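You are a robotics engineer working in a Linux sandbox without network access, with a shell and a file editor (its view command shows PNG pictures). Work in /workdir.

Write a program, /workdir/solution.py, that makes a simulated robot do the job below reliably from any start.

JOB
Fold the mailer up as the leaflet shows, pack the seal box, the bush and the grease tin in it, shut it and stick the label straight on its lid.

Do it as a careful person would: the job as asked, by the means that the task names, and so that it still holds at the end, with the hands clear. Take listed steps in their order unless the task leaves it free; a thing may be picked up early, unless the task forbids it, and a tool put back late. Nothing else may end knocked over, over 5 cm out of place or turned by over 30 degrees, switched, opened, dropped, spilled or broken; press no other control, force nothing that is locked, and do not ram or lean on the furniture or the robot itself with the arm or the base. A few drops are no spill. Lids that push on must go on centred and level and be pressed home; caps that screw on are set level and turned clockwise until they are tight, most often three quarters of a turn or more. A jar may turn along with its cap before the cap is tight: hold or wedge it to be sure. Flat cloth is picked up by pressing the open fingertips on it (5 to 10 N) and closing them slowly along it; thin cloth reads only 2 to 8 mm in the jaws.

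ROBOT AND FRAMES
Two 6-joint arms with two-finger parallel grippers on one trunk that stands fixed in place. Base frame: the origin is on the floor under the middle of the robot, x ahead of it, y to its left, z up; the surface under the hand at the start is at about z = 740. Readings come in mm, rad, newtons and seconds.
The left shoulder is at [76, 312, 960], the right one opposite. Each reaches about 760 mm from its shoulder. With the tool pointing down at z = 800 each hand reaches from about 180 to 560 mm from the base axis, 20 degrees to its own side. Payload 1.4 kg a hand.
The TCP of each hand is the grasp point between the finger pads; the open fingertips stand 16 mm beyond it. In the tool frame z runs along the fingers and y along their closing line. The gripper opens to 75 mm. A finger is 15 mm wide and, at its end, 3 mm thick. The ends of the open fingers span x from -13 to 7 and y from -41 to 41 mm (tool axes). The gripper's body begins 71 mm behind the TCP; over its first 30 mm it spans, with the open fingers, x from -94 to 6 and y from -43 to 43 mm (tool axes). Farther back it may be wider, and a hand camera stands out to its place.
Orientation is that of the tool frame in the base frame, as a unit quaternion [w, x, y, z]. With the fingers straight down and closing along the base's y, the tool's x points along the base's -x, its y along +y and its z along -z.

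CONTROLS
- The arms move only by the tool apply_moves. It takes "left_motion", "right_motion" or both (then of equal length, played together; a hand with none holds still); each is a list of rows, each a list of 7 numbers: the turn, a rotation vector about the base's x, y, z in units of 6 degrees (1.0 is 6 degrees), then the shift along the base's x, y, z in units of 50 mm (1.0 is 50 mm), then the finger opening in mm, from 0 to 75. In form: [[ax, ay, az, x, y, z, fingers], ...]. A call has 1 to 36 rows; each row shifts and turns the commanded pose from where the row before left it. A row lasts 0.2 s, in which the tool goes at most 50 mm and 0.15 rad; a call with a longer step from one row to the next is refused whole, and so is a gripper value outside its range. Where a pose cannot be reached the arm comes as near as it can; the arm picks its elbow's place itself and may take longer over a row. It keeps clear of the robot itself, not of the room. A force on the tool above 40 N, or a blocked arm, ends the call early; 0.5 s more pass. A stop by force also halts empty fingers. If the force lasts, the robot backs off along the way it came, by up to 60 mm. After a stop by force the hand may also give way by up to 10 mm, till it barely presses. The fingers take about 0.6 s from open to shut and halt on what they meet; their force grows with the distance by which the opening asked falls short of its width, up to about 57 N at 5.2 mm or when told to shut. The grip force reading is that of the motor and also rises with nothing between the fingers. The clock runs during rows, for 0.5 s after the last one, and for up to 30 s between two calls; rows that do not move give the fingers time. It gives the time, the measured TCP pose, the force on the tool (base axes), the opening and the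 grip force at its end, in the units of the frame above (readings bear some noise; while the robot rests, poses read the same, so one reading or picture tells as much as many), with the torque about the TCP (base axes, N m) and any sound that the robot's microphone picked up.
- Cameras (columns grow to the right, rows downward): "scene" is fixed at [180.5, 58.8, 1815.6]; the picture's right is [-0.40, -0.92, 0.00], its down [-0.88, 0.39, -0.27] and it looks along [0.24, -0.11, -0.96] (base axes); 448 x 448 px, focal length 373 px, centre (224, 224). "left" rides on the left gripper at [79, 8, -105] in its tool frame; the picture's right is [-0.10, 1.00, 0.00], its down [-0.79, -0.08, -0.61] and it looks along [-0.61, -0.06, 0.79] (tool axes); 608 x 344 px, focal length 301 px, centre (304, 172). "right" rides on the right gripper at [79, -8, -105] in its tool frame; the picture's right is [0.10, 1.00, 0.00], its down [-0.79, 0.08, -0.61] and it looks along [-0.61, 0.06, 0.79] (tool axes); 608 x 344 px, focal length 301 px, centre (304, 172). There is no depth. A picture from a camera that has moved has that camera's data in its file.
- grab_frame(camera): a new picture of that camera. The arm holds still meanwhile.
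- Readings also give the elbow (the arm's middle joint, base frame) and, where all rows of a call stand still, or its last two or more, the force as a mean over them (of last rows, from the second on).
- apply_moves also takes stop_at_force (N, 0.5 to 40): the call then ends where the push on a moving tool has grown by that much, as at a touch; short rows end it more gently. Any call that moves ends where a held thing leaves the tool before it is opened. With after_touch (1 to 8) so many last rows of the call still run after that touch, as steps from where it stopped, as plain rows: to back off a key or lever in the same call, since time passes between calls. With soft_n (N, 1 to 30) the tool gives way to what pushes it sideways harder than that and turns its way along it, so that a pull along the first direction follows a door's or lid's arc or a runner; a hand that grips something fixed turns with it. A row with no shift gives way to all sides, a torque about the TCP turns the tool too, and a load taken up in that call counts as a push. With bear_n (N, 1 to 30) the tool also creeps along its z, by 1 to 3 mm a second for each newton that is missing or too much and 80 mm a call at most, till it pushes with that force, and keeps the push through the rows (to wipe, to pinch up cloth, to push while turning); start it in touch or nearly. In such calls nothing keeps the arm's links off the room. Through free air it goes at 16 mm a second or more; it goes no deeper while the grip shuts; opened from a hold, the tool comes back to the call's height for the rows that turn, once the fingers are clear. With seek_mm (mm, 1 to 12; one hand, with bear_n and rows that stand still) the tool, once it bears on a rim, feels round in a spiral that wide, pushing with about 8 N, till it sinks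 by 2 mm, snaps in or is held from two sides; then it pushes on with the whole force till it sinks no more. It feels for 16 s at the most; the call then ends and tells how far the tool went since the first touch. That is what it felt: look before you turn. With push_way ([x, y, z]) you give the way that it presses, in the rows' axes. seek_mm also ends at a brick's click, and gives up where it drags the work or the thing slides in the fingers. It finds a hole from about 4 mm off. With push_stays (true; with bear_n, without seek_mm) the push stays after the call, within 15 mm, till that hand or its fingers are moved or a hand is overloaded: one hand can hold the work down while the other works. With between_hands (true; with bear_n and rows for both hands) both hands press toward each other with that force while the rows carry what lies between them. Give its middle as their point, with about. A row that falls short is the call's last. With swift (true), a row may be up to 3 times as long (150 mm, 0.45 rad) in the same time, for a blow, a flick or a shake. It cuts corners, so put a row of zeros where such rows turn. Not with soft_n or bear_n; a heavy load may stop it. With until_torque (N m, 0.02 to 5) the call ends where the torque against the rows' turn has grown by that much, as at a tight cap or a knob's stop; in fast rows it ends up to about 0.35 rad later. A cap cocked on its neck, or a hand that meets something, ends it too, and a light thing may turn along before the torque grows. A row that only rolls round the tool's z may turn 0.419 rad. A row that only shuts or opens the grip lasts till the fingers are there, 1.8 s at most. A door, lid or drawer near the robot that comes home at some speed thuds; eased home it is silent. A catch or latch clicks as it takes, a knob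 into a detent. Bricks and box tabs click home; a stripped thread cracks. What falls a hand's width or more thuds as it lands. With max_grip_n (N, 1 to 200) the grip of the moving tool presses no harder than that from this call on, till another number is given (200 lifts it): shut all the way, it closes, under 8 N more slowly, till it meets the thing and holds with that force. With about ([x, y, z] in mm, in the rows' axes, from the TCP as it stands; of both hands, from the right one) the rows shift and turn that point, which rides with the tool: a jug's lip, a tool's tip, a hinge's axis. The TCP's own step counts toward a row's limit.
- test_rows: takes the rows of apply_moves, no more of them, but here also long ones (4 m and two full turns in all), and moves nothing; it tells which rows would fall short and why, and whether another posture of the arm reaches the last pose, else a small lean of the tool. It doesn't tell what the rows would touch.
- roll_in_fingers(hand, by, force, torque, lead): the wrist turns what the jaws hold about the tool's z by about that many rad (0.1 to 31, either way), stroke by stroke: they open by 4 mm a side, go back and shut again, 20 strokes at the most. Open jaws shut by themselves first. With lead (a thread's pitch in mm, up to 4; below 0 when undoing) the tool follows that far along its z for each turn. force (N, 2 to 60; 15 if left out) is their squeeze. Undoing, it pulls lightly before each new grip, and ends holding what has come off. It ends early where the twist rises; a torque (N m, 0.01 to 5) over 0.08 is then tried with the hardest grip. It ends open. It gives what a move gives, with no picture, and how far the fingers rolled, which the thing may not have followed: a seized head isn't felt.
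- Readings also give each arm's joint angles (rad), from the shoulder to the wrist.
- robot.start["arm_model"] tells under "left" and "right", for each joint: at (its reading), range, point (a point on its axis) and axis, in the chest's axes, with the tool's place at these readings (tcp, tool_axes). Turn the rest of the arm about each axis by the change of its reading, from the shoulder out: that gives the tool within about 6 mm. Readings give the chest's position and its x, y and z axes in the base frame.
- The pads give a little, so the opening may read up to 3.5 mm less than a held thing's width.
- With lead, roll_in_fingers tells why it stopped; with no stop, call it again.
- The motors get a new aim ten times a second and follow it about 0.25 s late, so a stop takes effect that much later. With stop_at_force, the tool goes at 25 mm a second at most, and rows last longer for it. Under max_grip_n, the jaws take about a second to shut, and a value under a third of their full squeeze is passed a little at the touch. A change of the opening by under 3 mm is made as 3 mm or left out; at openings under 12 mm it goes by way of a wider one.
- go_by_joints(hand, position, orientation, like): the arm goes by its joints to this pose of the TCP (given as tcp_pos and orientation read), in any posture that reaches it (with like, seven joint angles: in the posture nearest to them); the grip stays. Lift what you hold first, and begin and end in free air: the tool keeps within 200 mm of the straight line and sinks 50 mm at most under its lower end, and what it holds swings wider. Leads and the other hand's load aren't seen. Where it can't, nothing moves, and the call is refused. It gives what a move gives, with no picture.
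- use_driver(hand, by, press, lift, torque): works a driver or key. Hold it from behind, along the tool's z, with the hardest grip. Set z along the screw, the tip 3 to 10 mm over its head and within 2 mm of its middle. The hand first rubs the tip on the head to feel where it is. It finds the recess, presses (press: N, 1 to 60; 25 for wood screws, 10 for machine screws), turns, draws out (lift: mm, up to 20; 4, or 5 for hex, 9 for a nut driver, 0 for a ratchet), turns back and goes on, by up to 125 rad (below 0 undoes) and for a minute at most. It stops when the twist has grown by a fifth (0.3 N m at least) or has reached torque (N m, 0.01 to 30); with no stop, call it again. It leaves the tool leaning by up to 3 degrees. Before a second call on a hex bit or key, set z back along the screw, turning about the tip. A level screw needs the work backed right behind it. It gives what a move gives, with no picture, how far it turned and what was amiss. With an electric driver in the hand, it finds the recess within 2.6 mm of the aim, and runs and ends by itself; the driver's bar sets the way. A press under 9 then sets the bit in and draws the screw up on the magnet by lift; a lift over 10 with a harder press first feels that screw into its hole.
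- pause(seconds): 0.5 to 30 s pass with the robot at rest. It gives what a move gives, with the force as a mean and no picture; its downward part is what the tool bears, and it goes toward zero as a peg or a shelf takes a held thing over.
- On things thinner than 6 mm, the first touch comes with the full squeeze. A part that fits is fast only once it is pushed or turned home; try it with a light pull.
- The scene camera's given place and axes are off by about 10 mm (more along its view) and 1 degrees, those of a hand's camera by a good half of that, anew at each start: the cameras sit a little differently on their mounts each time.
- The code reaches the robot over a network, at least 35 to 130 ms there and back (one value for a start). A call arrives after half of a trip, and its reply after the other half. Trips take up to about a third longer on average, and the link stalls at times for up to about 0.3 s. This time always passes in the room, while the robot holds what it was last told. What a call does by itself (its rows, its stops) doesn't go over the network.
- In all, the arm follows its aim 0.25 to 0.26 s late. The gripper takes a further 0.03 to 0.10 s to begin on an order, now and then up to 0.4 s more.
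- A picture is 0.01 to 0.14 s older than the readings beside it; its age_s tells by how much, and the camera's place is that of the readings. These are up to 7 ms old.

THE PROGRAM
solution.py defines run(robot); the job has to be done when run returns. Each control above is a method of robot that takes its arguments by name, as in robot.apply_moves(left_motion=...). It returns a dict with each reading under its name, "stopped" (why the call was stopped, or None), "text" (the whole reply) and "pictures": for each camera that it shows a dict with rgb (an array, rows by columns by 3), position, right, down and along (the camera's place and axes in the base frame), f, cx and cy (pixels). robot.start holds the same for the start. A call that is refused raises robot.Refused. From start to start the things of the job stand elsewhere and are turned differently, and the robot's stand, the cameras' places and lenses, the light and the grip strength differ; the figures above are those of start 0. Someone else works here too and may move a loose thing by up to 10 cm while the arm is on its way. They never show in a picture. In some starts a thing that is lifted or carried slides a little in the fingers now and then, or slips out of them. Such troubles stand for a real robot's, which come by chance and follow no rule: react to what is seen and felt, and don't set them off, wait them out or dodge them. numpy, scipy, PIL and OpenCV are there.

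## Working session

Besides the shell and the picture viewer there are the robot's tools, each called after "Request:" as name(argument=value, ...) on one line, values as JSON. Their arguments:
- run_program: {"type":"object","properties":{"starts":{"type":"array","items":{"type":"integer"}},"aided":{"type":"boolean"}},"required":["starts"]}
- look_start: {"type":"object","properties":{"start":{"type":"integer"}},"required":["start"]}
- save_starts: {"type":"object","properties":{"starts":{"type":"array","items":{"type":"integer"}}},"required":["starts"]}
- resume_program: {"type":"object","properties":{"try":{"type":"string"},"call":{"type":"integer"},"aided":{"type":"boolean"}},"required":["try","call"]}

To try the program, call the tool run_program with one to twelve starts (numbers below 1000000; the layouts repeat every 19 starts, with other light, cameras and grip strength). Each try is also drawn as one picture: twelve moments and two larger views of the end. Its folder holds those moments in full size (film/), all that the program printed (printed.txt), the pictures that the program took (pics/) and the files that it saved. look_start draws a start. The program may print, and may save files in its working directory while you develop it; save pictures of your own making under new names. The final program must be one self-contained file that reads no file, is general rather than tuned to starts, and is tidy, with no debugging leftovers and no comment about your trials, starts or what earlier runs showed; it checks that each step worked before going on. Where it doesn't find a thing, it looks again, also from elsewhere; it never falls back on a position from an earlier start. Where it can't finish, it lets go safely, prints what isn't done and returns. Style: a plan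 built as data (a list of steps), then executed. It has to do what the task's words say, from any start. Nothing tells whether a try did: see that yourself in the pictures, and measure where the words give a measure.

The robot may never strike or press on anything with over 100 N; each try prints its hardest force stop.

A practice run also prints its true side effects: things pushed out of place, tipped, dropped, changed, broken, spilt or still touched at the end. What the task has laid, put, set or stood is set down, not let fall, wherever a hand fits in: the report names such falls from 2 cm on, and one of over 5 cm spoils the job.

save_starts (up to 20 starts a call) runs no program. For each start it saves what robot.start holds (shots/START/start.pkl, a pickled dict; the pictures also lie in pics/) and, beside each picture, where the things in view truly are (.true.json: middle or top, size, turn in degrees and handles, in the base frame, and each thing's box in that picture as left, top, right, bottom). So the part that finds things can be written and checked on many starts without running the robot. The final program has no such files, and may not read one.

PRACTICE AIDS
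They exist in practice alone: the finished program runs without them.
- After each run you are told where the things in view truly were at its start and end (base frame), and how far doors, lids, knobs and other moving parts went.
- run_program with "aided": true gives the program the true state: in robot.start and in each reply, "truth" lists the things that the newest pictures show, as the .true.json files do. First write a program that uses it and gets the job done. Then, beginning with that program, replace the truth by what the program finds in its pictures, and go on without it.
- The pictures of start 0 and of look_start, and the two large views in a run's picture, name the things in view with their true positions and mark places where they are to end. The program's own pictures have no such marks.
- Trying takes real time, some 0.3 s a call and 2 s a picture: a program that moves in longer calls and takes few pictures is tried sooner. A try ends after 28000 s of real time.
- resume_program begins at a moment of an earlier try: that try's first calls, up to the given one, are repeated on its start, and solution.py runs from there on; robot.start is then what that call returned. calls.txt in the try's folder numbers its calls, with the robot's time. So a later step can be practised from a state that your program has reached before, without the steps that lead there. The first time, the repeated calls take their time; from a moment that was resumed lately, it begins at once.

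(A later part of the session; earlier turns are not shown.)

Request:
run_program(starts=[57,59,60,62,63,64,65,68,69,70,75,77], aided=true)

```text
start 57: the program ran to its end; ended at 1448 s after 747 calls; force stops 0; side effects: none; picture: runs/107_start57/film.png
truly, at the start (base frame, mm): mailer middle [348.0, -16.0, 741.0], turned -110.0 degrees; seal box middle [540.0, 325.0, 748.0], turned 172.0 degrees; mailer inside top [352.0, -17.0, 743.0], turned -110.0 degrees; bush middle [264.0, 166.0, 749.0], turned 145.0 degrees; grease tin middle [518.0, 163.0, 749.0], turned 98.0 degrees; label middle [491.0, -373.0, 815.0], turned -111.0 degrees; mailer right outer wall middle [307.0, -129.0, 741.0], turned to -0.0 degrees (shut 90.0, open 0.0); mailer right wall top middle [296.0, -160.0, 741.0], turned to 0.0 degrees (shut 90.0, open 0.0); mailer right front ear middle [233.0, -93.0, 741.0], turned to -0.0 degrees (shut 90.0, open 0.0); mailer right back ear middle [388.0, -148.0, 741.0], turned to 0.0 degrees (shut 90.0, open 0.0); mailer front wall middle [270.0, 12.0, 741.0], turned to 0.0 degrees (shut 90.0, open 0.0); mailer back wall middle [427.0, -44.0, 741.0], turned to -0.0 degrees (shut 90.0, open 0.0); mailer right inner wall middle [285.0, -190.0, 741.0], turned to 0.0 degrees (shut 90.0, open 0.0); mailer left inner wall middle [410.0, 159.0, 741.0], turned to 0.0 degrees (shut 90.0, open 0.0); mailer left front ear middle [308.0, 117.0, 741.0], turned to -0.0 degrees (shut 90.0, open 0.0); mailer left wall top middle [400.0, 129.0, 741.0], turned to 0.0 degrees (shut 90.0, open 0.0)
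truly, at the end (base frame, mm): label middle [437.0, -8.0, 801.0], turned -76.0 degrees; label feeder middle [526.0, -387.0, 777.0], turned -111.0 degrees; mailer left wall top middle [412.0, 87.0, 801.0], turned to 82.3 degrees (shut 90.0, open 0.0); mailer right wall top middle [448.0, -85.0, 801.0], turned to 83.3 degrees (shut 90.0, open 0.0); mailer left outer wall middle [411.0, 90.0, 771.0], turned to 89.6 degrees (shut 90.0, open 0.0); mailer left inner wall middle [412.0, 83.0, 772.0], turned to 96.9 degrees (shut 90.0, open 0.0); mailer left lid wing middle [414.0, 79.0, 777.0], turned to 90.9 degrees (shut 90.0, open 0.0); mailer right outer wall middle [448.0, -88.0, 771.0], turned to 89.6 degrees (shut 90.0, open 0.0); mailer right inner wall middle [447.0, -81.0, 772.0], turned to 96.0 degrees (shut 90.0, open 0.0); mailer right lid wing middle [447.0, -75.0, 777.0], turned to 93.0 degrees (shut 90.0, open 0.0); mailer front wall middle [376.0, -10.0, 771.0], turned to 89.3 degrees (shut 90.0, open 0.0); mailer tuck flap middle [379.0, -9.0, 770.0], turned to 88.1 degrees (shut 90.0, open 0.0); mailer lid middle [430.0, 1.0, 798.0], turned to 91.5 degrees (shut 90.0, open 0.0)
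truly, parts that move: mailer right outer wall turns from 90 (shut) to 0 (open) degrees: -0 at the start, -0 to 90.6 on the way, 89.6 at the end; mailer right wall top turns from 90 (shut) to 0 (open) degrees: 0 at the start, -0.2 to 97.9 on the way, 83.3 at the end; mailer right front ear turns from 90 (shut) to 0 (open) degrees: -0 at the start, -0 to 163.3 on the way, 89.5 at the end; mailer right back ear turns from 90 (shut) to 0 (open) degrees: 0 at the start, -6.9 to 171.9 on the way, 89.5 at the end; mailer front wall turns from 90 (shut) to 0 (open) degrees: 0 at the start, 0 to 120.7 on the way, 89.3 at the end; mailer back wall turns from 90 (shut) to 0 (open) degrees: -0 at the start, -0 to 139.5 on the way, 91 at the end; mailer right inner wall turns from 90 (shut) to 0 (open) degrees: 0 at the start, 0 to 106.8 on the way, 96 at the end; mailer left inner wall turns from 90 (shut) to 0 (open) degrees: 0 at the start, 0 to 109 on the way, 96.9 at the end

start 59: the program ran to its end; ended at 1638 s after 895 calls; force stops 0; side effects: none; picture: runs/107_start59/film.png
truly, at the start (base frame, mm): mailer middle [431.0, 134.0, 741.0], turned -86.0 degrees; seal box middle [308.0, 402.0, 748.0], turned -155.0 degrees; mailer inside top [435.0, 135.0, 743.0], turned -86.0 degrees; bush middle [572.0, 328.0, 749.0], turned 164.0 degrees; grease tin middle [525.0, 404.0, 749.0], turned -95.0 degrees; label middle [466.0, -234.0, 815.0], turned -88.0 degrees; mailer right front ear middle [357.0, 18.0, 741.0], turned to -0.0 degrees (shut 90.0, open 0.0); mailer left inner wall middle [417.0, 320.0, 741.0], turned to 0.0 degrees (shut 90.0, open 0.0); mailer left wall top middle [420.0, 287.0, 741.0], turned to 0.0 degrees (shut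 90.0, open 0.0); mailer left front ear middle [341.0, 239.0, 741.0], turned to -0.0 degrees (shut 90.0, open 0.0); mailer left outer wall middle [422.0, 255.0, 741.0], turned to -0.0 degrees (shut 90.0, open 0.0); mailer front wall middle [348.0, 128.0, 741.0], turned to 0.0 degrees (shut 90.0, open 0.0); mailer right outer wall middle [440.0, 14.0, 741.0], turned to -0.0 degrees (shut 90.0, open 0.0); mailer right wall top middle [442.0, -19.0, 741.0], turned to 0.0 degrees (shut 90.0, open 0.0); mailer right inner wall middle [445.0, -51.0, 741.0], turned to 0.0 degrees (shut 90.0, open 0.0); mailer left back ear middle [505.0, 251.0, 741.0], turned to 0.0 degrees (shut 90.0, open 0.0)
truly, at the end (base frame, mm): label middle [434.0, 61.0, 800.0], turned -78.0 degrees; mailer left wall top middle [406.0, 164.0, 801.0], turned to 82.0 degrees (shut 90.0, open 0.0); mailer left outer wall middle [405.0, 168.0, 771.0], turned to 89.6 degrees (shut 90.0, open 0.0); label feeder middle [504.0, -233.0, 777.0], turned -88.0 degrees; mailer left inner wall middle [406.0, 161.0, 772.0], turned to 97.3 degrees (shut 90.0, open 0.0); mailer left lid wing middle [409.0, 156.0, 777.0], turned to 93.1 degrees (shut 90.0, open 0.0); mailer lid middle [426.0, 79.0, 799.0], turned to 91.2 degrees (shut 90.0, open 0.0); mailer front wall middle [373.0, 67.0, 771.0], turned to 89.4 degrees (shut 90.0, open 0.0); mailer tuck flap middle [376.0, 67.0, 770.0], turned to 88.4 degrees (shut 90.0, open 0.0); mailer back wall middle [478.0, 91.0, 771.0], turned to 91.0 degrees (shut 90.0, open 0.0); mailer right wall top middle [446.0, -6.0, 801.0], turned to 83.9 degrees (shut 90.0, open 0.0); mailer right outer wall middle [447.0, -9.0, 771.0], turned to 89.6 degrees (shut 90.0, open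 0.0); mailer right inner wall middle [445.0, -2.0, 772.0], turned to 95.4 degrees (shut 90.0, open 0.0); mailer right lid wing middle [445.0, 2.0, 777.0], turned to 90.7 degrees (shut 90.0, open 0.0)
truly, parts that move: mailer right front ear turns from 90 (shut) to 0 (open) degrees: -0 at the start, -0 to 157.6 on the way, 89.5 at the end; mailer left inner wall turns from 90 (shut) to 0 (open) degrees: 0 at the start, 0 to 109.4 on the way, 97.3 at the end; mailer left wall top turns from 90 (shut) to 0 (open) degrees: 0 at the start, -0.2 to 98.2 on the way, 82 at the end; mailer left front ear turns from 90 (shut) to 0 (open) degrees: -0 at the start, -0 to 164.9 on the way, 89.5 at the end; mailer left outer wall turns from 90 (shut) to 0 (open) degrees: -0 at the start, -0 to 90.6 on the way, 89.6 at the end; mailer front wall turns from 90 (shut) to 0 (open) degrees: 0 at the start, 0 to 123.3 on the way, 89.4 at the end; mailer right outer wall turns from 90 (shut) to 0 (open) degrees: -0 at the start, -0 to 90.5 on the way, 89.6 at the end; mailer right wall top turns from 90 (shut) to 0 (open) degrees: 0 at the start, -0.3 to 98 on the way, 83.9 at the end

start 60: the program ran to its end; ended at 55 s after 48 calls; force stops 0; side effects: none; picture: runs/107_start60/film.png
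truly, at the start (base frame, mm): mailer middle [245.0, 94.0, 741.0], turned -115.0 degrees; seal box middle [281.0, 374.0, 748.0], turned 87.0 degrees; mailer inside top [248.0, 93.0, 743.0], turned -115.0 degrees; bush middle [366.0, 400.0, 749.0], turned -15.0 degrees; grease tin middle [502.0, 329.0, 749.0], turned 42.0 degrees; label middle [472.0, -247.0, 815.0], turned -105.0 degrees; mailer left inner wall middle [324.0, 262.0, 741.0], turned to 0.0 degrees (shut 90.0, open 0.0); mailer back wall middle [320.0, 59.0, 741.0], turned to -0.0 degrees (shut 90.0, open 0.0); mailer left wall top middle [310.0, 233.0, 741.0], turned to 0.0 degrees (shut 90.0, open 0.0); mailer right back ear middle [272.0, -41.0, 741.0], turned to 0.0 degrees (shut 90.0, open 0.0); mailer left outer wall middle [296.0, 203.0, 741.0], turned to -0.0 degrees (shut 90.0, open 0.0); mailer left front ear middle [218.0, 230.0, 741.0], turned to -0.0 degrees (shut 90.0, open 0.0); mailer right outer wall middle [193.0, -15.0, 741.0], turned to -0.0 degrees (shut 90.0, open 0.0); mailer right wall top middle [179.0, -44.0, 741.0], turned to 0.0 degrees (shut 90.0, open 0.0); mailer lid middle [394.0, 24.0, 741.0], turned to -0.0 degrees (shut 90.0, open 0.0); mailer right lid wing middle [352.0, -68.0, 741.0], turned to 0.0 degrees (shut 90.0, open 0.0)
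truly, at the end (base frame, mm): mailer middle [245.0, 94.0, 741.0], turned -115.0 degrees; seal box middle [281.0, 374.0, 748.0], turned 87.0 degrees; mailer inside top [248.0, 93.0, 743.0], turned -115.0 degrees; bush middle [366.0, 400.0, 749.0], turned -15.0 degrees; grease tin middle [502.0, 329.0, 749.0], turned 42.0 degrees; label middle [472.0, -247.0, 815.0], turned -105.0 degrees; mailer left inner wall middle [324.0, 262.0, 741.0], turned to 0.0 degrees (shut 90.0, open 0.0); mailer left wall top middle [310.0, 233.0, 741.0], turned to 0.0 degrees (shut 90.0, open 0.0); mailer left front ear middle [218.0, 230.0, 741.0], turned to -0.0 degrees (shut 90.0, open 0.0); mailer left outer wall middle [296.0, 203.0, 741.0], turned to -0.0 degrees (shut 90.0, open 0.0); label feeder middle [509.0, -257.0, 777.0], turned -105.0 degrees; mailer left back ear middle [366.0, 160.0, 741.0], turned to 0.0 degrees (shut 90.0, open 0.0); mailer front wall middle [169.0, 130.0, 741.0], turned to 0.0 degrees (shut 90.0, open 0.0); mailer left lid wing middle [438.0, 115.0, 741.0], turned to 0.0 degrees (shut 90.0, open 0.0); mailer right lid wing middle [352.0, -68.0, 741.0], turned to 0.0 degrees (shut 90.0, open 0.0); mailer back wall middle [320.0, 59.0, 741.0], turned to -0.0 degrees (shut 90.0, open 0.0)
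truly, parts that move: mailer left inner wall turns from 90 (shut) to 0 (open) degrees: 0 at the start, 0 to 0 on the way, 0 at the end; mailer back wall turns from 90 (shut) to 0 (open) degrees: -0 at the start, -0 to -0 on the way, -0 at the end; mailer left wall top turns from 90 (shut) to 0 (open) degrees: 0 at the start, 0 to 0 on the way, 0 at the end; mailer right back ear turns from 90 (shut) to 0 (open) degrees: 0 at the start, 0 to 0 on the way, 0 at the end; mailer left outer wall turns from 90 (shut) to 0 (open) degrees: -0 at the start, -0 to -0 on the way, -0 at the end; mailer left front ear turns from 90 (shut) to 0 (open) degrees: -0 at the start, -0 to -0 on the way, -0 at the end; mailer right outer wall turns from 90 (shut) to 0 (open) degrees: -0 at the start, -0 to -0 on the way, -0 at the end; mailer right wall top turns from 90 (shut) to 0 (open) degrees: 0 at the start, 0 to 0 on the way, 0 at the end

start 62: the program ran to its end; ended at 1547 s after 842 calls; force stops 0; side effects: none; picture: runs/107_start62/film.png
truly, at the start (base frame, mm): mailer middle [440.0, -51.0, 741.0], turned -91.0 degrees; seal box middle [476.0, 268.0, 748.0], turned -32.0 degrees; mailer inside top [444.0, -51.0, 743.0], turned -91.0 degrees; bush middle [608.0, 206.0, 749.0], turned 171.0 degrees; grease tin middle [608.0, 294.0, 749.0], turned -75.0 degrees; label middle [626.0, -426.0, 815.0], turned -94.0 degrees; mailer right front ear middle [357.0, -161.0, 741.0], turned to -0.0 degrees (shut 90.0, open 0.0); mailer front wall middle [357.0, -50.0, 741.0], turned to 0.0 degrees (shut 90.0, open 0.0); mailer right outer wall middle [439.0, -171.0, 741.0], turned to -0.0 degrees (shut 90.0, open 0.0); mailer right wall top middle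 [438.0, -204.0, 741.0], turned to 0.0 degrees (shut 90.0, open 0.0); mailer right inner wall middle [438.0, -236.0, 741.0], turned to 0.0 degrees (shut 90.0, open 0.0); mailer left front ear middle [359.0, 61.0, 741.0], turned to -0.0 degrees (shut 90.0, open 0.0); mailer right back ear middle [521.0, -163.0, 741.0], turned to 0.0 degrees (shut 90.0, open 0.0); mailer back wall middle [524.0, -51.0, 741.0], turned to -0.0 degrees (shut 90.0, open 0.0); mailer left outer wall middle [441.0, 70.0, 741.0], turned to -0.0 degrees (shut 90.0, open 0.0); mailer left wall top middle [442.0, 103.0, 741.0], turned to 0.0 degrees (shut 90.0, open 0.0)
truly, at the end (base frame, mm): label middle [438.0, 29.0, 802.0], turned -79.0 degrees; mailer left wall top middle [410.0, 130.0, 801.0], turned to 89.3 degrees (shut 90.0, open 0.0); mailer left outer wall middle [409.0, 133.0, 771.0], turned to 89.5 degrees (shut 90.0, open 0.0); mailer left lid wing middle [412.0, 122.0, 779.0], turned to 89.0 degrees (shut 90.0, open 0.0); mailer lid middle [431.0, 44.0, 800.0], turned to 89.1 degrees (shut 90.0, open 0.0); mailer right wall top middle [451.0, -41.0, 801.0], turned to 85.6 degrees (shut 90.0, open 0.0); mailer tuck flap middle [380.0, 32.0, 774.0], turned to 90.5 degrees (shut 90.0, open 0.0); mailer front wall middle [377.0, 32.0, 771.0], turned to 89.4 degrees (shut 90.0, open 0.0); mailer right outer wall middle [451.0, -44.0, 771.0], turned to 89.5 degrees (shut 90.0, open 0.0); mailer right inner wall middle [450.0, -37.0, 772.0], turned to 93.6 degrees (shut 90.0, open 0.0); mailer right lid wing middle [449.0, -33.0, 779.0], turned to 89.0 degrees (shut 90.0, open 0.0); label feeder middle [664.0, -428.0, 777.0], turned -94.0 degrees; mailer back wall middle [482.0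, 57.0, 771.0], turned to 91.0 degrees (shut 90.0, open 0.0)
truly, parts that move: mailer right front ear turns from 90 (shut) to 0 (open) degrees: -0 at the start, -0 to 165 on the way, 89.5 at the end; mailer front wall turns from 90 (shut) to 0 (open) degrees: 0 at the start, 0 to 124.9 on the way, 89.4 at the end; mailer right outer wall turns from 90 (shut) to 0 (open) degrees: -0 at the start, -0 to 91 on the way, 89.5 at the end; mailer right wall top turns from 90 (shut) to 0 (open) degrees: 0 at the start, -0.1 to 97.8 on the way, 85.6 at the end; mailer right inner wall turns from 90 (shut) to 0 (open) degrees: 0 at the start, 0 to 103.6 on the way, 93.6 at the end; mailer left front ear turns from 90 (shut) to 0 (open) degrees: -0 at the start, -0 to 166.6 on the way, 89.5 at the end; mailer right back ear turns from 90 (shut) to 0 (open) degrees: 0 at the start, -4.8 to 172 on the way, 89.5 at the end; mailer back wall turns from 90 (shut) to 0 (open) degrees: -0 at the start, -0 to 137.9 on the way, 91 at the end

start 63: the program ran to its end; ended at 1465 s after 774 calls; force stops 2, the hardest at 40 N; side effects: none; picture: runs/107_start63/film.png
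truly, at the start (base frame, mm): mailer middle [253.0, -95.0, 741.0], turned -60.0 degrees; seal box middle [448.0, 298.0, 748.0], turned 79.0 degrees; mailer inside top [257.0, -93.0, 743.0], turned -60.0 degrees; bush middle [199.0, 301.0, 749.0], turned -67.0 degrees; grease tin middle [327.0, 217.0, 749.0], turned -26.0 degrees; label middle [356.0, -367.0, 815.0], turned -59.0 degrees; mailer back wall middle [326.0, -53.0, 741.0], turned to -0.0 degrees (shut 90.0, open 0.0); mailer right back ear middle [380.0, -151.0, 741.0], turned to 0.0 degrees (shut 90.0, open 0.0); mailer right outer wall middle [313.0, -199.0, 741.0], turned to -0.0 degrees (shut 90.0, open 0.0); mailer lid middle [397.0, -13.0, 741.0], turned to -0.0 degrees (shut 90.0, open 0.0); mailer right wall top middle [329.0, -228.0, 741.0], turned to 0.0 degrees (shut 90.0, open 0.0); mailer right lid wing middle [447.0, -100.0, 741.0], turned to 0.0 degrees (shut 90.0, open 0.0); mailer front wall middle [181.0, -136.0, 741.0], turned to 0.0 degrees (shut 90.0, open 0.0); mailer right front ear middle [237.0, -232.0, 741.0], turned to -0.0 degrees (shut 90.0, open 0.0); mailer left lid wing middle [347.0, 75.0, 741.0], turned to 0.0 degrees (shut 90.0, open 0.0); mailer left back ear middle [270.0, 43.0, 741.0], turned to 0.0 degrees (shut 90.0, open 0.0)
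truly, at the end (base frame, mm): label middle [453.0, 43.0, 800.0], turned -78.0 degrees; label feeder middle [388.0, -348.0, 777.0], turned -59.0 degrees; mailer left wall top middle [428.0, 144.0, 801.0], turned to 81.7 degrees (shut 90.0, open 0.0); mailer left outer wall middle [427.0, 148.0, 771.0], turned to 89.6 degrees (shut 90.0, open 0.0); mailer left inner wall middle [429.0, 141.0, 773.0], turned to 97.6 degrees (shut 90.0, open 0.0); mailer left lid wing middle [431.0, 136.0, 777.0], turned to 93.0 degrees (shut 90.0, open 0.0); mailer lid middle [449.0, 59.0, 798.0], turned to 91.5 degrees (shut 90.0, open 0.0); mailer front wall middle [396.0, 46.0, 771.0], turned to 89.4 degrees (shut 90.0, open 0.0); mailer tuck flap middle [398.0, 47.0, 770.0], turned to 88.0 degrees (shut 90.0, open 0.0); mailer back wall middle [500.0, 72.0, 771.0], turned to 91.0 degrees (shut 90.0, open 0.0); mailer right wall top middle [469.0, -26.0, 801.0], turned to 82.8 degrees (shut 90.0, open 0.0); mailer right outer wall middle [470.0, -29.0, 771.0], turned to 89.6 degrees (shut 90.0, open 0.0); mailer right inner wall middle [468.0, -22.0, 772.0], turned to 96.4 degrees (shut 90.0, open 0.0)
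truly, parts that move: mailer back wall turns from 90 (shut) to 0 (open) degrees: -0 at the start, -0 to 139 on the way, 91 at the end; mailer right back ear turns from 90 (shut) to 0 (open) degrees: 0 at the start, -6.6 to 172 on the way, 89.5 at the end; mailer right outer wall turns from 90 (shut) to 0 (open) degrees: -0 at the start, -0 to 91.2 on the way, 89.6 at the end; mailer lid turns from 90 (shut) to 0 (open) degrees: -0 at the start, -39.8 to 91.5 on the way, 91.5 at the end; mailer right wall top turns from 90 (shut) to 0 (open) degrees: 0 at the start, -0.2 to 95 on the way, 82.8 at the end; mailer right lid wing turns from 90 (shut) to 0 (open) degrees: 0 at the start, -1.1 to 159.3 on the way, 92.8 at the end; mailer front wall turns from 90 (shut) to 0 (open) degrees: 0 at the start, 0 to 119.2 on the way, 89.4 at the end; mailer right front ear turns from 90 (shut) to 0 (open) degrees: -0 at the start, -0 to 166 on the way, 89.5 at the end

start 64: the program ran to its end; ended at 2047 s after 1087 calls; force stops 1, the hardest at 42 N; side effects: none; picture: runs/107_start64/film.png
truly, at the start (base frame, mm): mailer middle [326.0, 69.0, 741.0], turned -79.0 degrees; seal box middle [505.0, 410.0, 748.0], turned -81.0 degrees; mailer inside top [329.0, 70.0, 743.0], turned -79.0 degrees; bush middle [534.0, 494.0, 749.0], turned 18.0 degrees; grease tin middle [247.0, 401.0, 749.0], turned -107.0 degrees; label middle [462.0, -152.0, 815.0], turned -78.0 degrees; mailer front wall middle [244.0, 52.0, 741.0], turned to 0.0 degrees (shut 90.0, open 0.0); mailer right front ear middle [267.0, -56.0, 741.0], turned to -0.0 degrees (shut 90.0, open 0.0); mailer right outer wall middle [350.0, -49.0, 741.0], turned to -0.0 degrees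 (shut 90.0, open 0.0); mailer left front ear middle [223.0, 161.0, 741.0], turned to -0.0 degrees (shut 90.0, open 0.0); mailer right wall top middle [356.0, -81.0, 741.0], turned to 0.0 degrees (shut 90.0, open 0.0); mailer back wall middle [408.0, 86.0, 741.0], turned to -0.0 degrees (shut 90.0, open 0.0); mailer left inner wall middle [289.0, 251.0, 741.0], turned to 0.0 degrees (shut 90.0, open 0.0); mailer left outer wall middle [302.0, 187.0, 741.0], turned to -0.0 degrees (shut 90.0, open 0.0); mailer right back ear middle [428.0, -24.0, 741.0], turned to 0.0 degrees (shut 90.0, open 0.0); mailer right inner wall middle [363.0, -113.0, 741.0], turned to 0.0 degrees (shut 90.0, open 0.0)
truly, at the end (base frame, mm): label middle [439.0, 78.0, 800.0], turned -79.0 degrees; mailer left wall top middle [413.0, 183.0, 801.0], turned to 80.4 degrees (shut 90.0, open 0.0); mailer left outer wall middle [412.0, 186.0, 771.0], turned to 89.6 degrees (shut 90.0, open 0.0); mailer left inner wall middle [413.0, 179.0, 773.0], turned to 98.8 degrees (shut 90.0, open 0.0); mailer left lid wing middle [415.0, 174.0, 777.0], turned to 92.4 degrees (shut 90.0, open 0.0); mailer lid middle [431.0, 97.0, 798.0], turned to 91.5 degrees (shut 90.0, open 0.0); mailer front wall middle [378.0, 86.0, 771.0], turned to 89.4 degrees (shut 90.0, open 0.0); mailer tuck flap middle [381.0, 86.0, 770.0], turned to 88.1 degrees (shut 90.0, open 0.0); label feeder middle [499.0, -147.0, 777.0], turned -76.0 degrees; mailer back wall middle [483.0, 108.0, 771.0], turned to 91.0 degrees (shut 90.0, open 0.0); mailer right wall top middle [449.0, 11.0, 801.0], turned to 82.7 degrees (shut 90.0, open 0.0); mailer right inner wall middle [448.0, 15.0, 772.0], turned to 96.5 degrees (shut 90.0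, open 0.0); mailer right outer wall middle [450.0, 8.0, 771.0], turned to 89.6 degrees (shut 90.0, open 0.0)
truly, parts that move: mailer front wall turns from 90 (shut) to 0 (open) degrees: 0 at the start, 0 to 125.3 on the way, 89.4 at the end; mailer right front ear turns from 90 (shut) to 0 (open) degrees: -0 at the start, -0 to 164.5 on the way, 89.5 at the end; mailer right outer wall turns from 90 (shut) to 0 (open) degrees: -0 at the start, -0.4 to 90.8 on the way, 89.6 at the end; mailer left front ear turns from 90 (shut) to 0 (open) degrees: -0 at the start, -13.1 to 169.8 on the way, 89.5 at the end; mailer right wall top turns from 90 (shut) to 0 (open) degrees: 0 at the start, -0.5 to 97.8 on the way, 82.7 at the end; mailer back wall turns from 90 (shut) to 0 (open) degrees: -0 at the start, -0 to 138.4 on the way, 91 at the end; mailer left inner wall turns from 90 (shut) to 0 (open) degrees: 0 at the start, -0.1 to 110.9 on the way, 98.8 at the end; mailer left outer wall turns from 90 (shut) to 0 (open) degrees: -0 at the start, -2.5 to 90.6 on the way, 89.6 at the end

start 65: the program ran to its end; ended at 1520 s after 817 calls; force stops 0; side effects: none; picture: runs/107_start65/film.png
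truly, at the start (base frame, mm): mailer middle [282.0, 119.0, 741.0], turned -96.0 degrees; seal box middle [435.0, 537.0, 748.0], turned -89.0 degrees; mailer inside top [286.0, 119.0, 743.0], turned -96.0 degrees; bush middle [368.0, 341.0, 749.0], turned 152.0 degrees; grease tin middle [270.0, 404.0, 749.0], turned -149.0 degrees; label middle [490.0, -146.0, 815.0], turned -89.0 degrees; mailer right outer wall middle [270.0, -1.0, 741.0], turned to -0.0 degrees (shut 90.0, open 0.0); mailer right wall top middle [267.0, -33.0, 741.0], turned to 0.0 degrees (shut 90.0, open 0.0); mailer right front ear middle [189.0, 17.0, 741.0], turned to -0.0 degrees (shut 90.0, open 0.0); mailer right back ear middle [353.0, 1.0, 741.0], turned to 0.0 degrees (shut 90.0, open 0.0); mailer right inner wall middle [264.0, -65.0, 741.0], turned to 0.0 degrees (shut 90.0, open 0.0); mailer front wall middle [199.0, 127.0, 741.0], turned to -0.0 degrees (shut 90.0, open 0.0); mailer back wall middle [365.0, 111.0, 741.0], turned to -0.0 degrees (shut 90.0, open 0.0); mailer right lid wing middle [437.0, 3.0, 741.0], turned to 0.0 degrees (shut 90.0, open 0.0); mailer left wall top middle [297.0, 272.0, 741.0], turned to 0.0 degrees (shut 90.0, open 0.0); mailer left inner wall middle [300.0, 304.0, 741.0], turned to 0.0 degrees (shut 90.0, open 0.0)
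truly, at the end (base frame, mm): label middle [447.0, 61.0, 800.0], turned -69.0 degrees; mailer left wall top middle [403.0, 153.0, 801.0], turned to 82.3 degrees (shut 90.0, open 0.0); mailer left outer wall middle [401.0, 156.0, 771.0], turned to 89.6 degrees (shut 90.0, open 0.0); mailer left inner wall middle [404.0, 150.0, 772.0], turned to 96.9 degrees (shut 90.0, open 0.0); mailer left lid wing middle [407.0, 145.0, 777.0], turned to 91.9 degrees (shut 90.0, open 0.0); label feeder middle [528.0, -146.0, 777.0], turned -88.0 degrees; mailer lid middle [437.0, 73.0, 798.0], turned to 91.5 degrees (shut 90.0, open 0.0); mailer front wall middle [387.0, 51.0, 771.0], turned to 89.4 degrees (shut 90.0, open 0.0); mailer tuck flap middle [390.0, 53.0, 770.0], turned to 88.1 degrees (shut 90.0, open 0.0); mailer back wall middle [486.0, 93.0, 771.0], turned to 91.0 degrees (shut 90.0, open 0.0); mailer right wall top middle [471.0, -8.0, 801.0], turned to 80.3 degrees (shut 90.0, open 0.0); mailer right outer wall middle [472.0, -11.0, 771.0], turned to 89.6 degrees (shut 90.0, open 0.0); mailer right inner wall middle [469.0, -5.0, 773.0], turned to 98.9 degrees (shut 90.0, open 0.0)
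truly, parts that move: mailer right outer wall turns from 90 (shut) to 0 (open) degrees: -0 at the start, -0.6 to 90.7 on the way, 89.6 at the end; mailer right wall top turns from 90 (shut) to 0 (open) degrees: 0 at the start, -0.2 to 97 on the way, 80.3 at the end; mailer right front ear turns from 90 (shut) to 0 (open) degrees: -0 at the start, -0 to 162.5 on the way, 89.5 at the end; mailer right back ear turns from 90 (shut) to 0 (open) degrees: 0 at the start, -6.8 to 172 on the way, 89.5 at the end; mailer right inner wall turns from 90 (shut) to 0 (open) degrees: 0 at the start, -0.1 to 110.5 on the way, 98.9 at the end; mailer front wall turns from 90 (shut) to 0 (open) degrees: -0 at the start, -0 to 119.1 on the way, 89.4 at the end; mailer back wall turns from 90 (shut) to 0 (open) degrees: -0 at the start, -0 to 139.4 on the way, 91 at the end; mailer right lid wing turns from 90 (shut) to 0 (open) degrees: 0 at the start, -1.1 to 158.5 on the way, 92.8 at the end

start 68: the program ran to its end; ended at 1391 s after 721 calls; force stops 1, the hardest at 40 N; side effects: none; picture: runs/107_start68/film.png
truly, at the start (base frame, mm): mailer middle [315.0, -137.0, 741.0], turned -127.0 degrees; seal box middle [242.0, 83.0, 748.0], turned -127.0 degrees; mailer inside top [319.0, -140.0, 743.0], turned -127.0 degrees; bush middle [480.0, 334.0, 749.0], turned -163.0 degrees; grease tin middle [254.0, 175.0, 749.0], turned 35.0 degrees; label middle [412.0, -445.0, 815.0], turned -55.0 degrees; mailer back wall middle [382.0, -188.0, 741.0], turned to -0.0 degrees (shut 90.0, open 0.0); mailer right back ear middle [314.0, -275.0, 741.0], turned to 0.0 degrees (shut 90.0, open 0.0); mailer lid middle [447.0, -237.0, 741.0], turned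 to -0.0 degrees (shut 90.0, open 0.0); mailer right outer wall middle [242.0, -233.0, 741.0], turned to -0.0 degrees (shut 90.0, open 0.0); mailer left front ear middle [317.0, 1.0, 741.0], turned to -0.0 degrees (shut 90.0, open 0.0); mailer left back ear middle [448.0, -98.0, 741.0], turned to 0.0 degrees (shut 90.0, open 0.0); mailer right lid wing middle [386.0, -318.0, 741.0], turned to 0.0 degrees (shut 90.0, open 0.0); mailer front wall middle [249.0, -87.0, 741.0], turned to 0.0 degrees (shut 90.0, open 0.0); mailer left outer wall middle [388.0, -41.0, 741.0], turned to -0.0 degrees (shut 90.0, open 0.0); mailer right wall top middle [223.0, -259.0, 741.0], turned to 0.0 degrees (shut 90.0, open 0.0)
truly, at the end (base frame, mm): label middle [430.0, 4.0, 800.0], turned -73.0 degrees; label feeder middle [443.0, -423.0, 777.0], turned -55.0 degrees; mailer left wall top middle [399.0, 103.0, 801.0], turned to 82.2 degrees (shut 90.0, open 0.0); mailer left outer wall middle [398.0, 106.0, 771.0], turned to 89.6 degrees (shut 90.0, open 0.0); mailer left inner wall middle [400.0, 99.0, 772.0], turned to 97.0 degrees (shut 90.0, open 0.0); mailer left lid wing middle [403.0, 95.0, 777.0], turned to 90.5 degrees (shut 90.0, open 0.0); mailer right wall top middle [454.0, -64.0, 801.0], turned to 78.0 degrees (shut 90.0, open 0.0); mailer right outer wall middle [455.0, -67.0, 771.0], turned to 89.7 degrees (shut 90.0, open 0.0); mailer right inner wall middle [453.0, -60.0, 773.0], turned to 101.2 degrees (shut 90.0, open 0.0); mailer right lid wing middle [453.0, -56.0, 777.0], turned to 90.0 degrees (shut 90.0, open 0.0); mailer lid middle [427.0, 20.0, 798.0], turned to 91.5 degrees (shut 90.0, open 0.0); mailer front wall middle [375.0, 2.0, 771.0], turned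 to 89.4 degrees (shut 90.0, open 0.0); mailer tuck flap middle [378.0, 3.0, 770.0], turned to 88.0 degrees (shut 90.0, open 0.0); mailer back wall middle [477.0, 36.0, 771.0], turned to 91.0 degrees (shut 90.0, open 0.0)
truly, parts that move: mailer back wall turns from 90 (shut) to 0 (open) degrees: -0 at the start, -0 to 138 on the way, 91 at the end; mailer right back ear turns from 90 (shut) to 0 (open) degrees: 0 at the start, -4.7 to 172 on the way, 89.5 at the end; mailer lid turns from 90 (shut) to 0 (open) degrees: -0 at the start, -39 to 91.5 on the way, 91.5 at the end; mailer right outer wall turns from 90 (shut) to 0 (open) degrees: -0 at the start, -0 to 90.8 on the way, 89.7 at the end; mailer left front ear turns from 90 (shut) to 0 (open) degrees: -0 at the start, -0 to 164.8 on the way, 89.5 at the end; mailer left back ear turns from 90 (shut) to 0 (open) degrees: 0 at the start, -4.9 to 170.5 on the way, 89.5 at the end; mailer right lid wing turns from 90 (shut) to 0 (open) degrees: 0 at the start, -1.1 to 154.3 on the way, 90 at the end; mailer front wall turns from 90 (shut) to 0 (open) degrees: 0 at the start, 0 to 123.1 on the way, 89.4 at the end

start 69: the program ran to its end; ended at 1610 s after 817 calls; force stops 0; side effects: none; picture: runs/107_start69/film.png
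truly, at the start (base frame, mm): mailer middle [314.0, 4.0, 741.0], turned -100.0 degrees; seal box middle [361.0, 394.0, 748.0], turned -27.0 degrees; mailer inside top [318.0, 4.0, 743.0], turned -100.0 degrees; bush middle [467.0, 337.0, 749.0], turned 114.0 degrees; grease tin middle [440.0, 246.0, 749.0], turned -110.0 degrees; mailer right outer wall middle [293.0, -114.0, 741.0], turned to -0.0 degrees (shut 90.0, open 0.0); mailer right front ear middle [214.0, -91.0, 741.0], turned to -0.0 degrees (shut 90.0, open 0.0); mailer right wall top middle [287.0, -147.0, 741.0], turned to 0.0 degrees (shut 90.0, open 0.0); mailer left inner wall middle [346.0, 187.0, 741.0], turned to 0.0 degrees (shut 90.0, open 0.0); mailer front wall middle [232.0, 19.0, 741.0], turned to 0.0 degrees (shut 90.0, open 0.0); mailer right inner wall middle [282.0, -178.0, 741.0], turned to 0.0 degrees (shut 90.0, open 0.0); mailer right back ear middle [376.0, -119.0, 741.0], turned to 0.0 degrees (shut 90.0, open 0.0); mailer left wall top middle [340.0, 156.0, 741.0], turned to 0.0 degrees (shut 90.0, open 0.0); mailer back wall middle [396.0, -10.0, 741.0], turned to -0.0 degrees (shut 90.0, open 0.0); mailer left outer wall middle [335.0, 123.0, 741.0], turned to -0.0 degrees (shut 90.0, open 0.0); mailer left front ear middle [252.0, 128.0, 741.0], turned to -0.0 degrees (shut 90.0, open 0.0)
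truly, at the end (base frame, mm): label middle [482.0, -13.0, 804.0], turned -83.0 degrees; label feeder middle [543.0, -261.0, 777.0], turned -125.0 degrees; mailer left wall top middle [463.0, 96.0, 801.0], turned to 81.7 degrees (shut 90.0, open 0.0); mailer left outer wall middle [463.0, 99.0, 771.0], turned to 89.6 degrees (shut 90.0, open 0.0); mailer left inner wall middle [464.0, 92.0, 772.0], turned to 97.5 degrees (shut 90.0, open 0.0); mailer left lid wing middle [465.0, 86.0, 780.0], turned to 93.6 degrees (shut 90.0, open 0.0); mailer right wall top middle [491.0, -77.0, 801.0], turned to 80.3 degrees (shut 90.0, open 0.0); mailer right outer wall middle [492.0, -81.0, 771.0], turned to 89.6 degrees (shut 90.0, open 0.0); mailer right inner wall middle [491.0, -74.0, 773.0], turned to 98.9 degrees (shut 90.0, open 0.0); mailer right lid wing middle [490.0, -68.0, 780.0], turned to 93.2 degrees (shut 90.0, open 0.0); mailer tuck flap middle [427.0, 1.0, 777.0], turned to 91.3 degrees (shut 90.0, open 0.0); mailer front wall middle [424.0, 1.0, 771.0], turned to 89.4 degrees (shut 90.0, open 0.0); mailer lid middle [478.0, 9.0, 802.0], turned to 88.1 degrees (shut 90.0, open 0.0)
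truly, parts that move: mailer right outer wall turns from 90 (shut) to 0 (open) degrees: -0 at the start, -0.1 to 90.7 on the way, 89.6 at the end; mailer right front ear turns from 90 (shut) to 0 (open) degrees: -0 at the start, -0 to 166.4 on the way, 89.7 at the end; mailer right wall top turns from 90 (shut) to 0 (open) degrees: 0 at the start, -0.2 to 92.6 on the way, 80.3 at the end; mailer left inner wall turns from 90 (shut) to 0 (open) degrees: 0 at the start, 0 to 110.6 on the way, 97.5 at the end; mailer front wall turns from 90 (shut) to 0 (open) degrees: 0 at the start, 0 to 121 on the way, 89.4 at the end; mailer right inner wall turns from 90 (shut) to 0 (open) degrees: 0 at the start, 0 to 111.1 on the way, 98.9 at the end; mailer right back ear turns from 90 (shut) to 0 (open) degrees: 0 at the start, -7.2 to 172 on the way, 89.5 at the end; mailer left wall top turns from 90 (shut) to 0 (open) degrees: 0 at the start, -0.2 to 98.2 on the way, 81.7 at the end

start 70: the program ran to its end; ended at 1661 s after 895 calls; force stops 0; side effects: none; picture: runs/107_start70/film.png
truly, at the start (base frame, mm): mailer middle [260.0, 97.0, 741.0], turned -83.0 degrees; seal box middle [537.0, 339.0, 748.0], turned -95.0 degrees; mailer inside top [264.0, 97.0, 743.0], turned -83.0 degrees; bush middle [351.0, 343.0, 749.0], turned 130.0 degrees; grease tin middle [421.0, 273.0, 749.0], turned -163.0 degrees; label middle [384.0, -376.0, 815.0], turned -127.0 degrees; mailer right outer wall middle [274.0, -23.0, 741.0], turned to -0.0 degrees (shut 90.0, open 0.0); mailer right wall top middle [278.0, -55.0, 741.0], turned to 0.0 degrees (shut 90.0, open 0.0); mailer left back ear middle [327.0, 217.0, 741.0], turned to 0.0 degrees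 (shut 90.0, open 0.0); mailer left wall top middle [241.0, 249.0, 741.0], turned to 0.0 degrees (shut 90.0, open 0.0); mailer right inner wall middle [282.0, -87.0, 741.0], turned to 0.0 degrees (shut 90.0, open 0.0); mailer left outer wall middle [245.0, 216.0, 741.0], turned to -0.0 degrees (shut 90.0, open 0.0); mailer left inner wall middle [237.0, 281.0, 741.0], turned to 0.0 degrees (shut 90.0, open 0.0); mailer right front ear middle [192.0, -24.0, 741.0], turned to -0.0 degrees (shut 90.0, open 0.0); mailer right back ear middle [355.0, -3.0, 741.0], turned to 0.0 degrees (shut 90.0, open 0.0); mailer left lid wing middle [412.0, 218.0, 741.0], turned to 0.0 degrees (shut 90.0, open 0.0)
truly, at the end (base frame, mm): label middle [438.0, 52.0, 800.0], turned -80.0 degrees; label feeder middle [414.0, -399.0, 777.0], turned -127.0 degrees; mailer left wall top middle [415.0, 154.0, 801.0], turned to 81.2 degrees (shut 90.0, open 0.0); mailer left outer wall middle [415.0, 157.0, 771.0], turned to 89.6 degrees (shut 90.0, open 0.0); mailer left inner wall middle [416.0, 150.0, 773.0], turned to 98.1 degrees (shut 90.0, open 0.0); mailer left lid wing middle [418.0, 146.0, 777.0], turned to 89.3 degrees (shut 90.0, open 0.0); mailer lid middle [433.0, 68.0, 798.0], turned to 91.5 degrees (shut 90.0, open 0.0); mailer front wall middle [379.0, 57.0, 771.0], turned to 89.4 degrees (shut 90.0, open 0.0); mailer tuck flap middle [382.0, 58.0, 770.0], turned to 88.1 degrees (shut 90.0, open 0.0); mailer back wall middle [484.0, 77.0, 771.0], turned to 91.0 degrees (shut 90.0, open 0.0); mailer right wall top middle [448.0, -19.0, 801.0], turned to 82.2 degrees (shut 90.0, open 0.0); mailer right outer wall middle [449.0, -22.0, 771.0], turned to 89.6 degrees (shut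 90.0, open 0.0); mailer right inner wall middle [448.0, -15.0, 772.0], turned to 97.0 degrees (shut 90.0, open 0.0)
truly, parts that move: mailer right outer wall turns from 90 (shut) to 0 (open) degrees: -0 at the start, -0 to 90.9 on the way, 89.6 at the end; mailer right wall top turns from 90 (shut) to 0 (open) degrees: 0 at the start, -0.2 to 97.7 on the way, 82.2 at the end; mailer left back ear turns from 90 (shut) to 0 (open) degrees: 0 at the start, -16.3 to 172 on the way, 89.5 at the end; mailer left wall top turns from 90 (shut) to 0 (open) degrees: 0 at the start, 0 to 98.1 on the way, 81.2 at the end; mailer right inner wall turns from 90 (shut) to 0 (open) degrees: 0 at the start, -0.1 to 108.2 on the way, 97 at the end; mailer left outer wall turns from 90 (shut) to 0 (open) degrees: -0 at the start, -1.4 to 90.7 on the way, 89.6 at the end; mailer left inner wall turns from 90 (shut) to 0 (open) degrees: 0 at the start, 0 to 109.9 on the way, 98.1 at the end; mailer right front ear turns from 90 (shut) to 0 (open) degrees: -0 at the start, -0 to 164.7 on the way, 89.6 at the end

start 75: the program ran to its end; ended at 1552 s after 802 calls; force stops 0; side effects: none; picture: runs/107_start75/film.png
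truly, at the start (base frame, mm): mailer middle [371.0, -14.0, 741.0], turned -95.0 degrees; seal box middle [305.0, 251.0, 748.0], turned 58.0 degrees; mailer inside top [375.0, -14.0, 743.0], turned -95.0 degrees; bush middle [252.0, 155.0, 749.0], turned -147.0 degrees; grease tin middle [412.0, 361.0, 749.0], turned 136.0 degrees; label middle [413.0, -334.0, 815.0], turned -122.0 degrees; label feeder middle [445.0, -355.0, 777.0], turned -122.0 degrees; mailer left inner wall middle [386.0, 171.0, 741.0], turned to 0.0 degrees (shut 90.0, open 0.0); mailer left wall top middle [383.0, 139.0, 741.0], turned to 0.0 degrees (shut 90.0, open 0.0); mailer left front ear middle [298.0, 104.0, 741.0], turned to -0.0 degrees (shut 90.0, open 0.0); mailer left outer wall middle [381.0, 107.0, 741.0], turned to -0.0 degrees (shut 90.0, open 0.0); mailer right inner wall middle [356.0, -199.0, 741.0], turned to 0.0 degrees (shut 90.0, open 0.0); mailer left back ear middle [462.0, 91.0, 741.0], turned to 0.0 degrees (shut 90.0, open 0.0); mailer right wall top middle [359.0, -166.0, 741.0], turned to 0.0 degrees (shut 90.0, open 0.0); mailer front wall middle [288.0, -7.0, 741.0], turned to 0.0 degrees (shut 90.0, open 0.0); mailer right outer wall middle [361.0, -134.0, 741.0], turned to -0.0 degrees (shut 90.0, open 0.0)
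truly, at the end (base frame, mm): label middle [458.0, 75.0, 800.0], turned -79.0 degrees; label feeder middle [445.0, -355.0, 777.0], turned -122.0 degrees; mailer left wall top middle [432.0, 180.0, 801.0], turned to 81.8 degrees (shut 90.0, open 0.0); mailer left outer wall middle [432.0, 183.0, 771.0], turned to 89.6 degrees (shut 90.0, open 0.0); mailer left inner wall middle [433.0, 176.0, 772.0], turned to 97.4 degrees (shut 90.0, open 0.0); mailer left lid wing middle [435.0, 171.0, 777.0], turned to 92.6 degrees (shut 90.0, open 0.0); mailer lid middle [451.0, 94.0, 798.0], turned to 91.5 degrees (shut 90.0, open 0.0); mailer front wall middle [398.0, 83.0, 771.0], turned to 89.4 degrees (shut 90.0, open 0.0); mailer tuck flap middle [401.0, 84.0, 770.0], turned to 88.1 degrees (shut 90.0, open 0.0); mailer back wall middle [503.0, 106.0, 771.0], turned to 91.0 degrees (shut 90.0, open 0.0); mailer right wall top middle [469.0, 9.0, 801.0], turned to 82.9 degrees (shut 90.0, open 0.0); mailer right inner wall middle [468.0, 12.0, 772.0], turned to 96.4 degrees (shut 90.0, open 0.0)
truly, parts that move: mailer left inner wall turns from 90 (shut) to 0 (open) degrees: 0 at the start, 0 to 109.5 on the way, 97.4 at the end; mailer left wall top turns from 90 (shut) to 0 (open) degrees: 0 at the start, -0.2 to 98.2 on the way, 81.8 at the end; mailer left front ear turns from 90 (shut) to 0 (open) degrees: -0 at the start, -0 to 165.3 on the way, 89.5 at the end; mailer left outer wall turns from 90 (shut) to 0 (open) degrees: -0 at the start, -0 to 90.6 on the way, 89.6 at the end; mailer right inner wall turns from 90 (shut) to 0 (open) degrees: 0 at the start, 0 to 104.1 on the way, 96.4 at the end; mailer left back ear turns from 90 (shut) to 0 (open) degrees: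 0 at the start, -6.7 to 172 on the way, 89.5 at the end; mailer right wall top turns from 90 (shut) to 0 (open) degrees: 0 at the start, -0.1 to 98.1 on the way, 82.9 at the end; mailer front wall turns from 90 (shut) to 0 (open) degrees: 0 at the start, 0 to 121.7 on the way, 89.4 at the end

start 77: the program ran to its end; ended at 1413 s after 726 calls; force stops 0; side effects: none; picture: runs/107_start77/film.png
truly, at the start (base frame, mm): mailer middle [331.0, 72.0, 741.0], turned -81.0 degrees; seal box middle [490.0, 367.0, 748.0], turned 46.0 degrees; mailer inside top [334.0, 72.0, 743.0], turned -81.0 degrees; bush middle [405.0, 312.0, 749.0], turned 41.0 degrees; grease tin middle [403.0, 437.0, 749.0], turned 81.0 degrees; label middle [488.0, -248.0, 815.0], turned -69.0 degrees; mailer right front ear middle [267.0, -51.0, 741.0], turned to -0.0 degrees (shut 90.0, open 0.0); mailer right outer wall middle [349.0, -47.0, 741.0], turned to -0.0 degrees (shut 90.0, open 0.0); mailer front wall middle [248.0, 59.0, 741.0], turned to -0.0 degrees (shut 90.0, open 0.0); mailer right wall top middle [354.0, -80.0, 741.0], turned to 0.0 degrees (shut 90.0, open 0.0); mailer left inner wall middle [302.0, 255.0, 741.0], turned to 0.0 degrees (shut 90.0, open 0.0); mailer right inner wall middle [359.0, -112.0, 741.0], turned to 0.0 degrees (shut 90.0, open 0.0); mailer left wall top middle [307.0, 223.0, 741.0], turned to 0.0 degrees (shut 90.0, open 0.0); mailer right back ear middle [429.0, -25.0, 741.0], turned to 0.0 degrees (shut 90.0, open 0.0); mailer left outer wall middle [312.0, 191.0, 741.0], turned to -0.0 degrees (shut 90.0, open 0.0); mailer left back ear middle [395.0, 194.0, 741.0], turned to 0.0 degrees (shut 90.0, open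 0.0)
truly, at the end (base frame, mm): label middle [436.0, 37.0, 800.0], turned -79.0 degrees; mailer left wall top middle [410.0, 145.0, 801.0], turned to 82.1 degrees (shut 90.0, open 0.0); mailer left outer wall middle [409.0, 148.0, 771.0], turned to 89.6 degrees (shut 90.0, open 0.0); mailer left inner wall middle [411.0, 141.0, 772.0], turned to 97.1 degrees (shut 90.0, open 0.0); mailer left lid wing middle [413.0, 136.0, 777.0], turned to 92.7 degrees (shut 90.0, open 0.0); label feeder middle [523.0, -235.0, 777.0], turned -69.0 degrees; mailer lid middle [430.0, 60.0, 798.0], turned to 91.5 degrees (shut 90.0, open 0.0); mailer front wall middle [377.0, 47.0, 771.0], turned to 89.4 degrees (shut 90.0, open 0.0); mailer tuck flap middle [380.0, 48.0, 770.0], turned to 88.1 degrees (shut 90.0, open 0.0); mailer back wall middle [482.0, 72.0, 771.0], turned to 91.0 degrees (shut 90.0, open 0.0); mailer right wall top middle [450.0, -26.0, 801.0], turned to 82.1 degrees (shut 90.0, open 0.0); mailer right outer wall middle [450.0, -29.0, 771.0], turned to 89.6 degrees (shut 90.0, open 0.0); mailer right inner wall middle [449.0, -22.0, 772.0], turned to 97.1 degrees (shut 90.0, open 0.0)
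truly, parts that move: mailer right front ear turns from 90 (shut) to 0 (open) degrees: -0 at the start, -0 to 164.3 on the way, 89.5 at the end; mailer right outer wall turns from 90 (shut) to 0 (open) degrees: -0 at the start, -0 to 90.5 on the way, 89.6 at the end; mailer front wall turns from 90 (shut) to 0 (open) degrees: -0 at the start, -0 to 123.4 on the way, 89.4 at the end; mailer right wall top turns from 90 (shut) to 0 (open) degrees: 0 at the start, -0.2 to 97.5 on the way, 82.1 at the end; mailer left inner wall turns from 90 (shut) to 0 (open) degrees: 0 at the start, 0 to 107.6 on the way, 97.1 at the end; mailer right inner wall turns from 90 (shut) to 0 (open) degrees: 0 at the start, 0 to 108.2 on the way, 97.1 at the end; mailer left wall top turns from 90 (shut) to 0 (open) degrees: 0 at the start, -0.1 to 98.1 on the way, 82.1 at the end; mailer right back ear turns from 90 (shut) to 0 (open) degrees: 0 at the start, -6.3 to 172 on the way, 89.5 at the end
```

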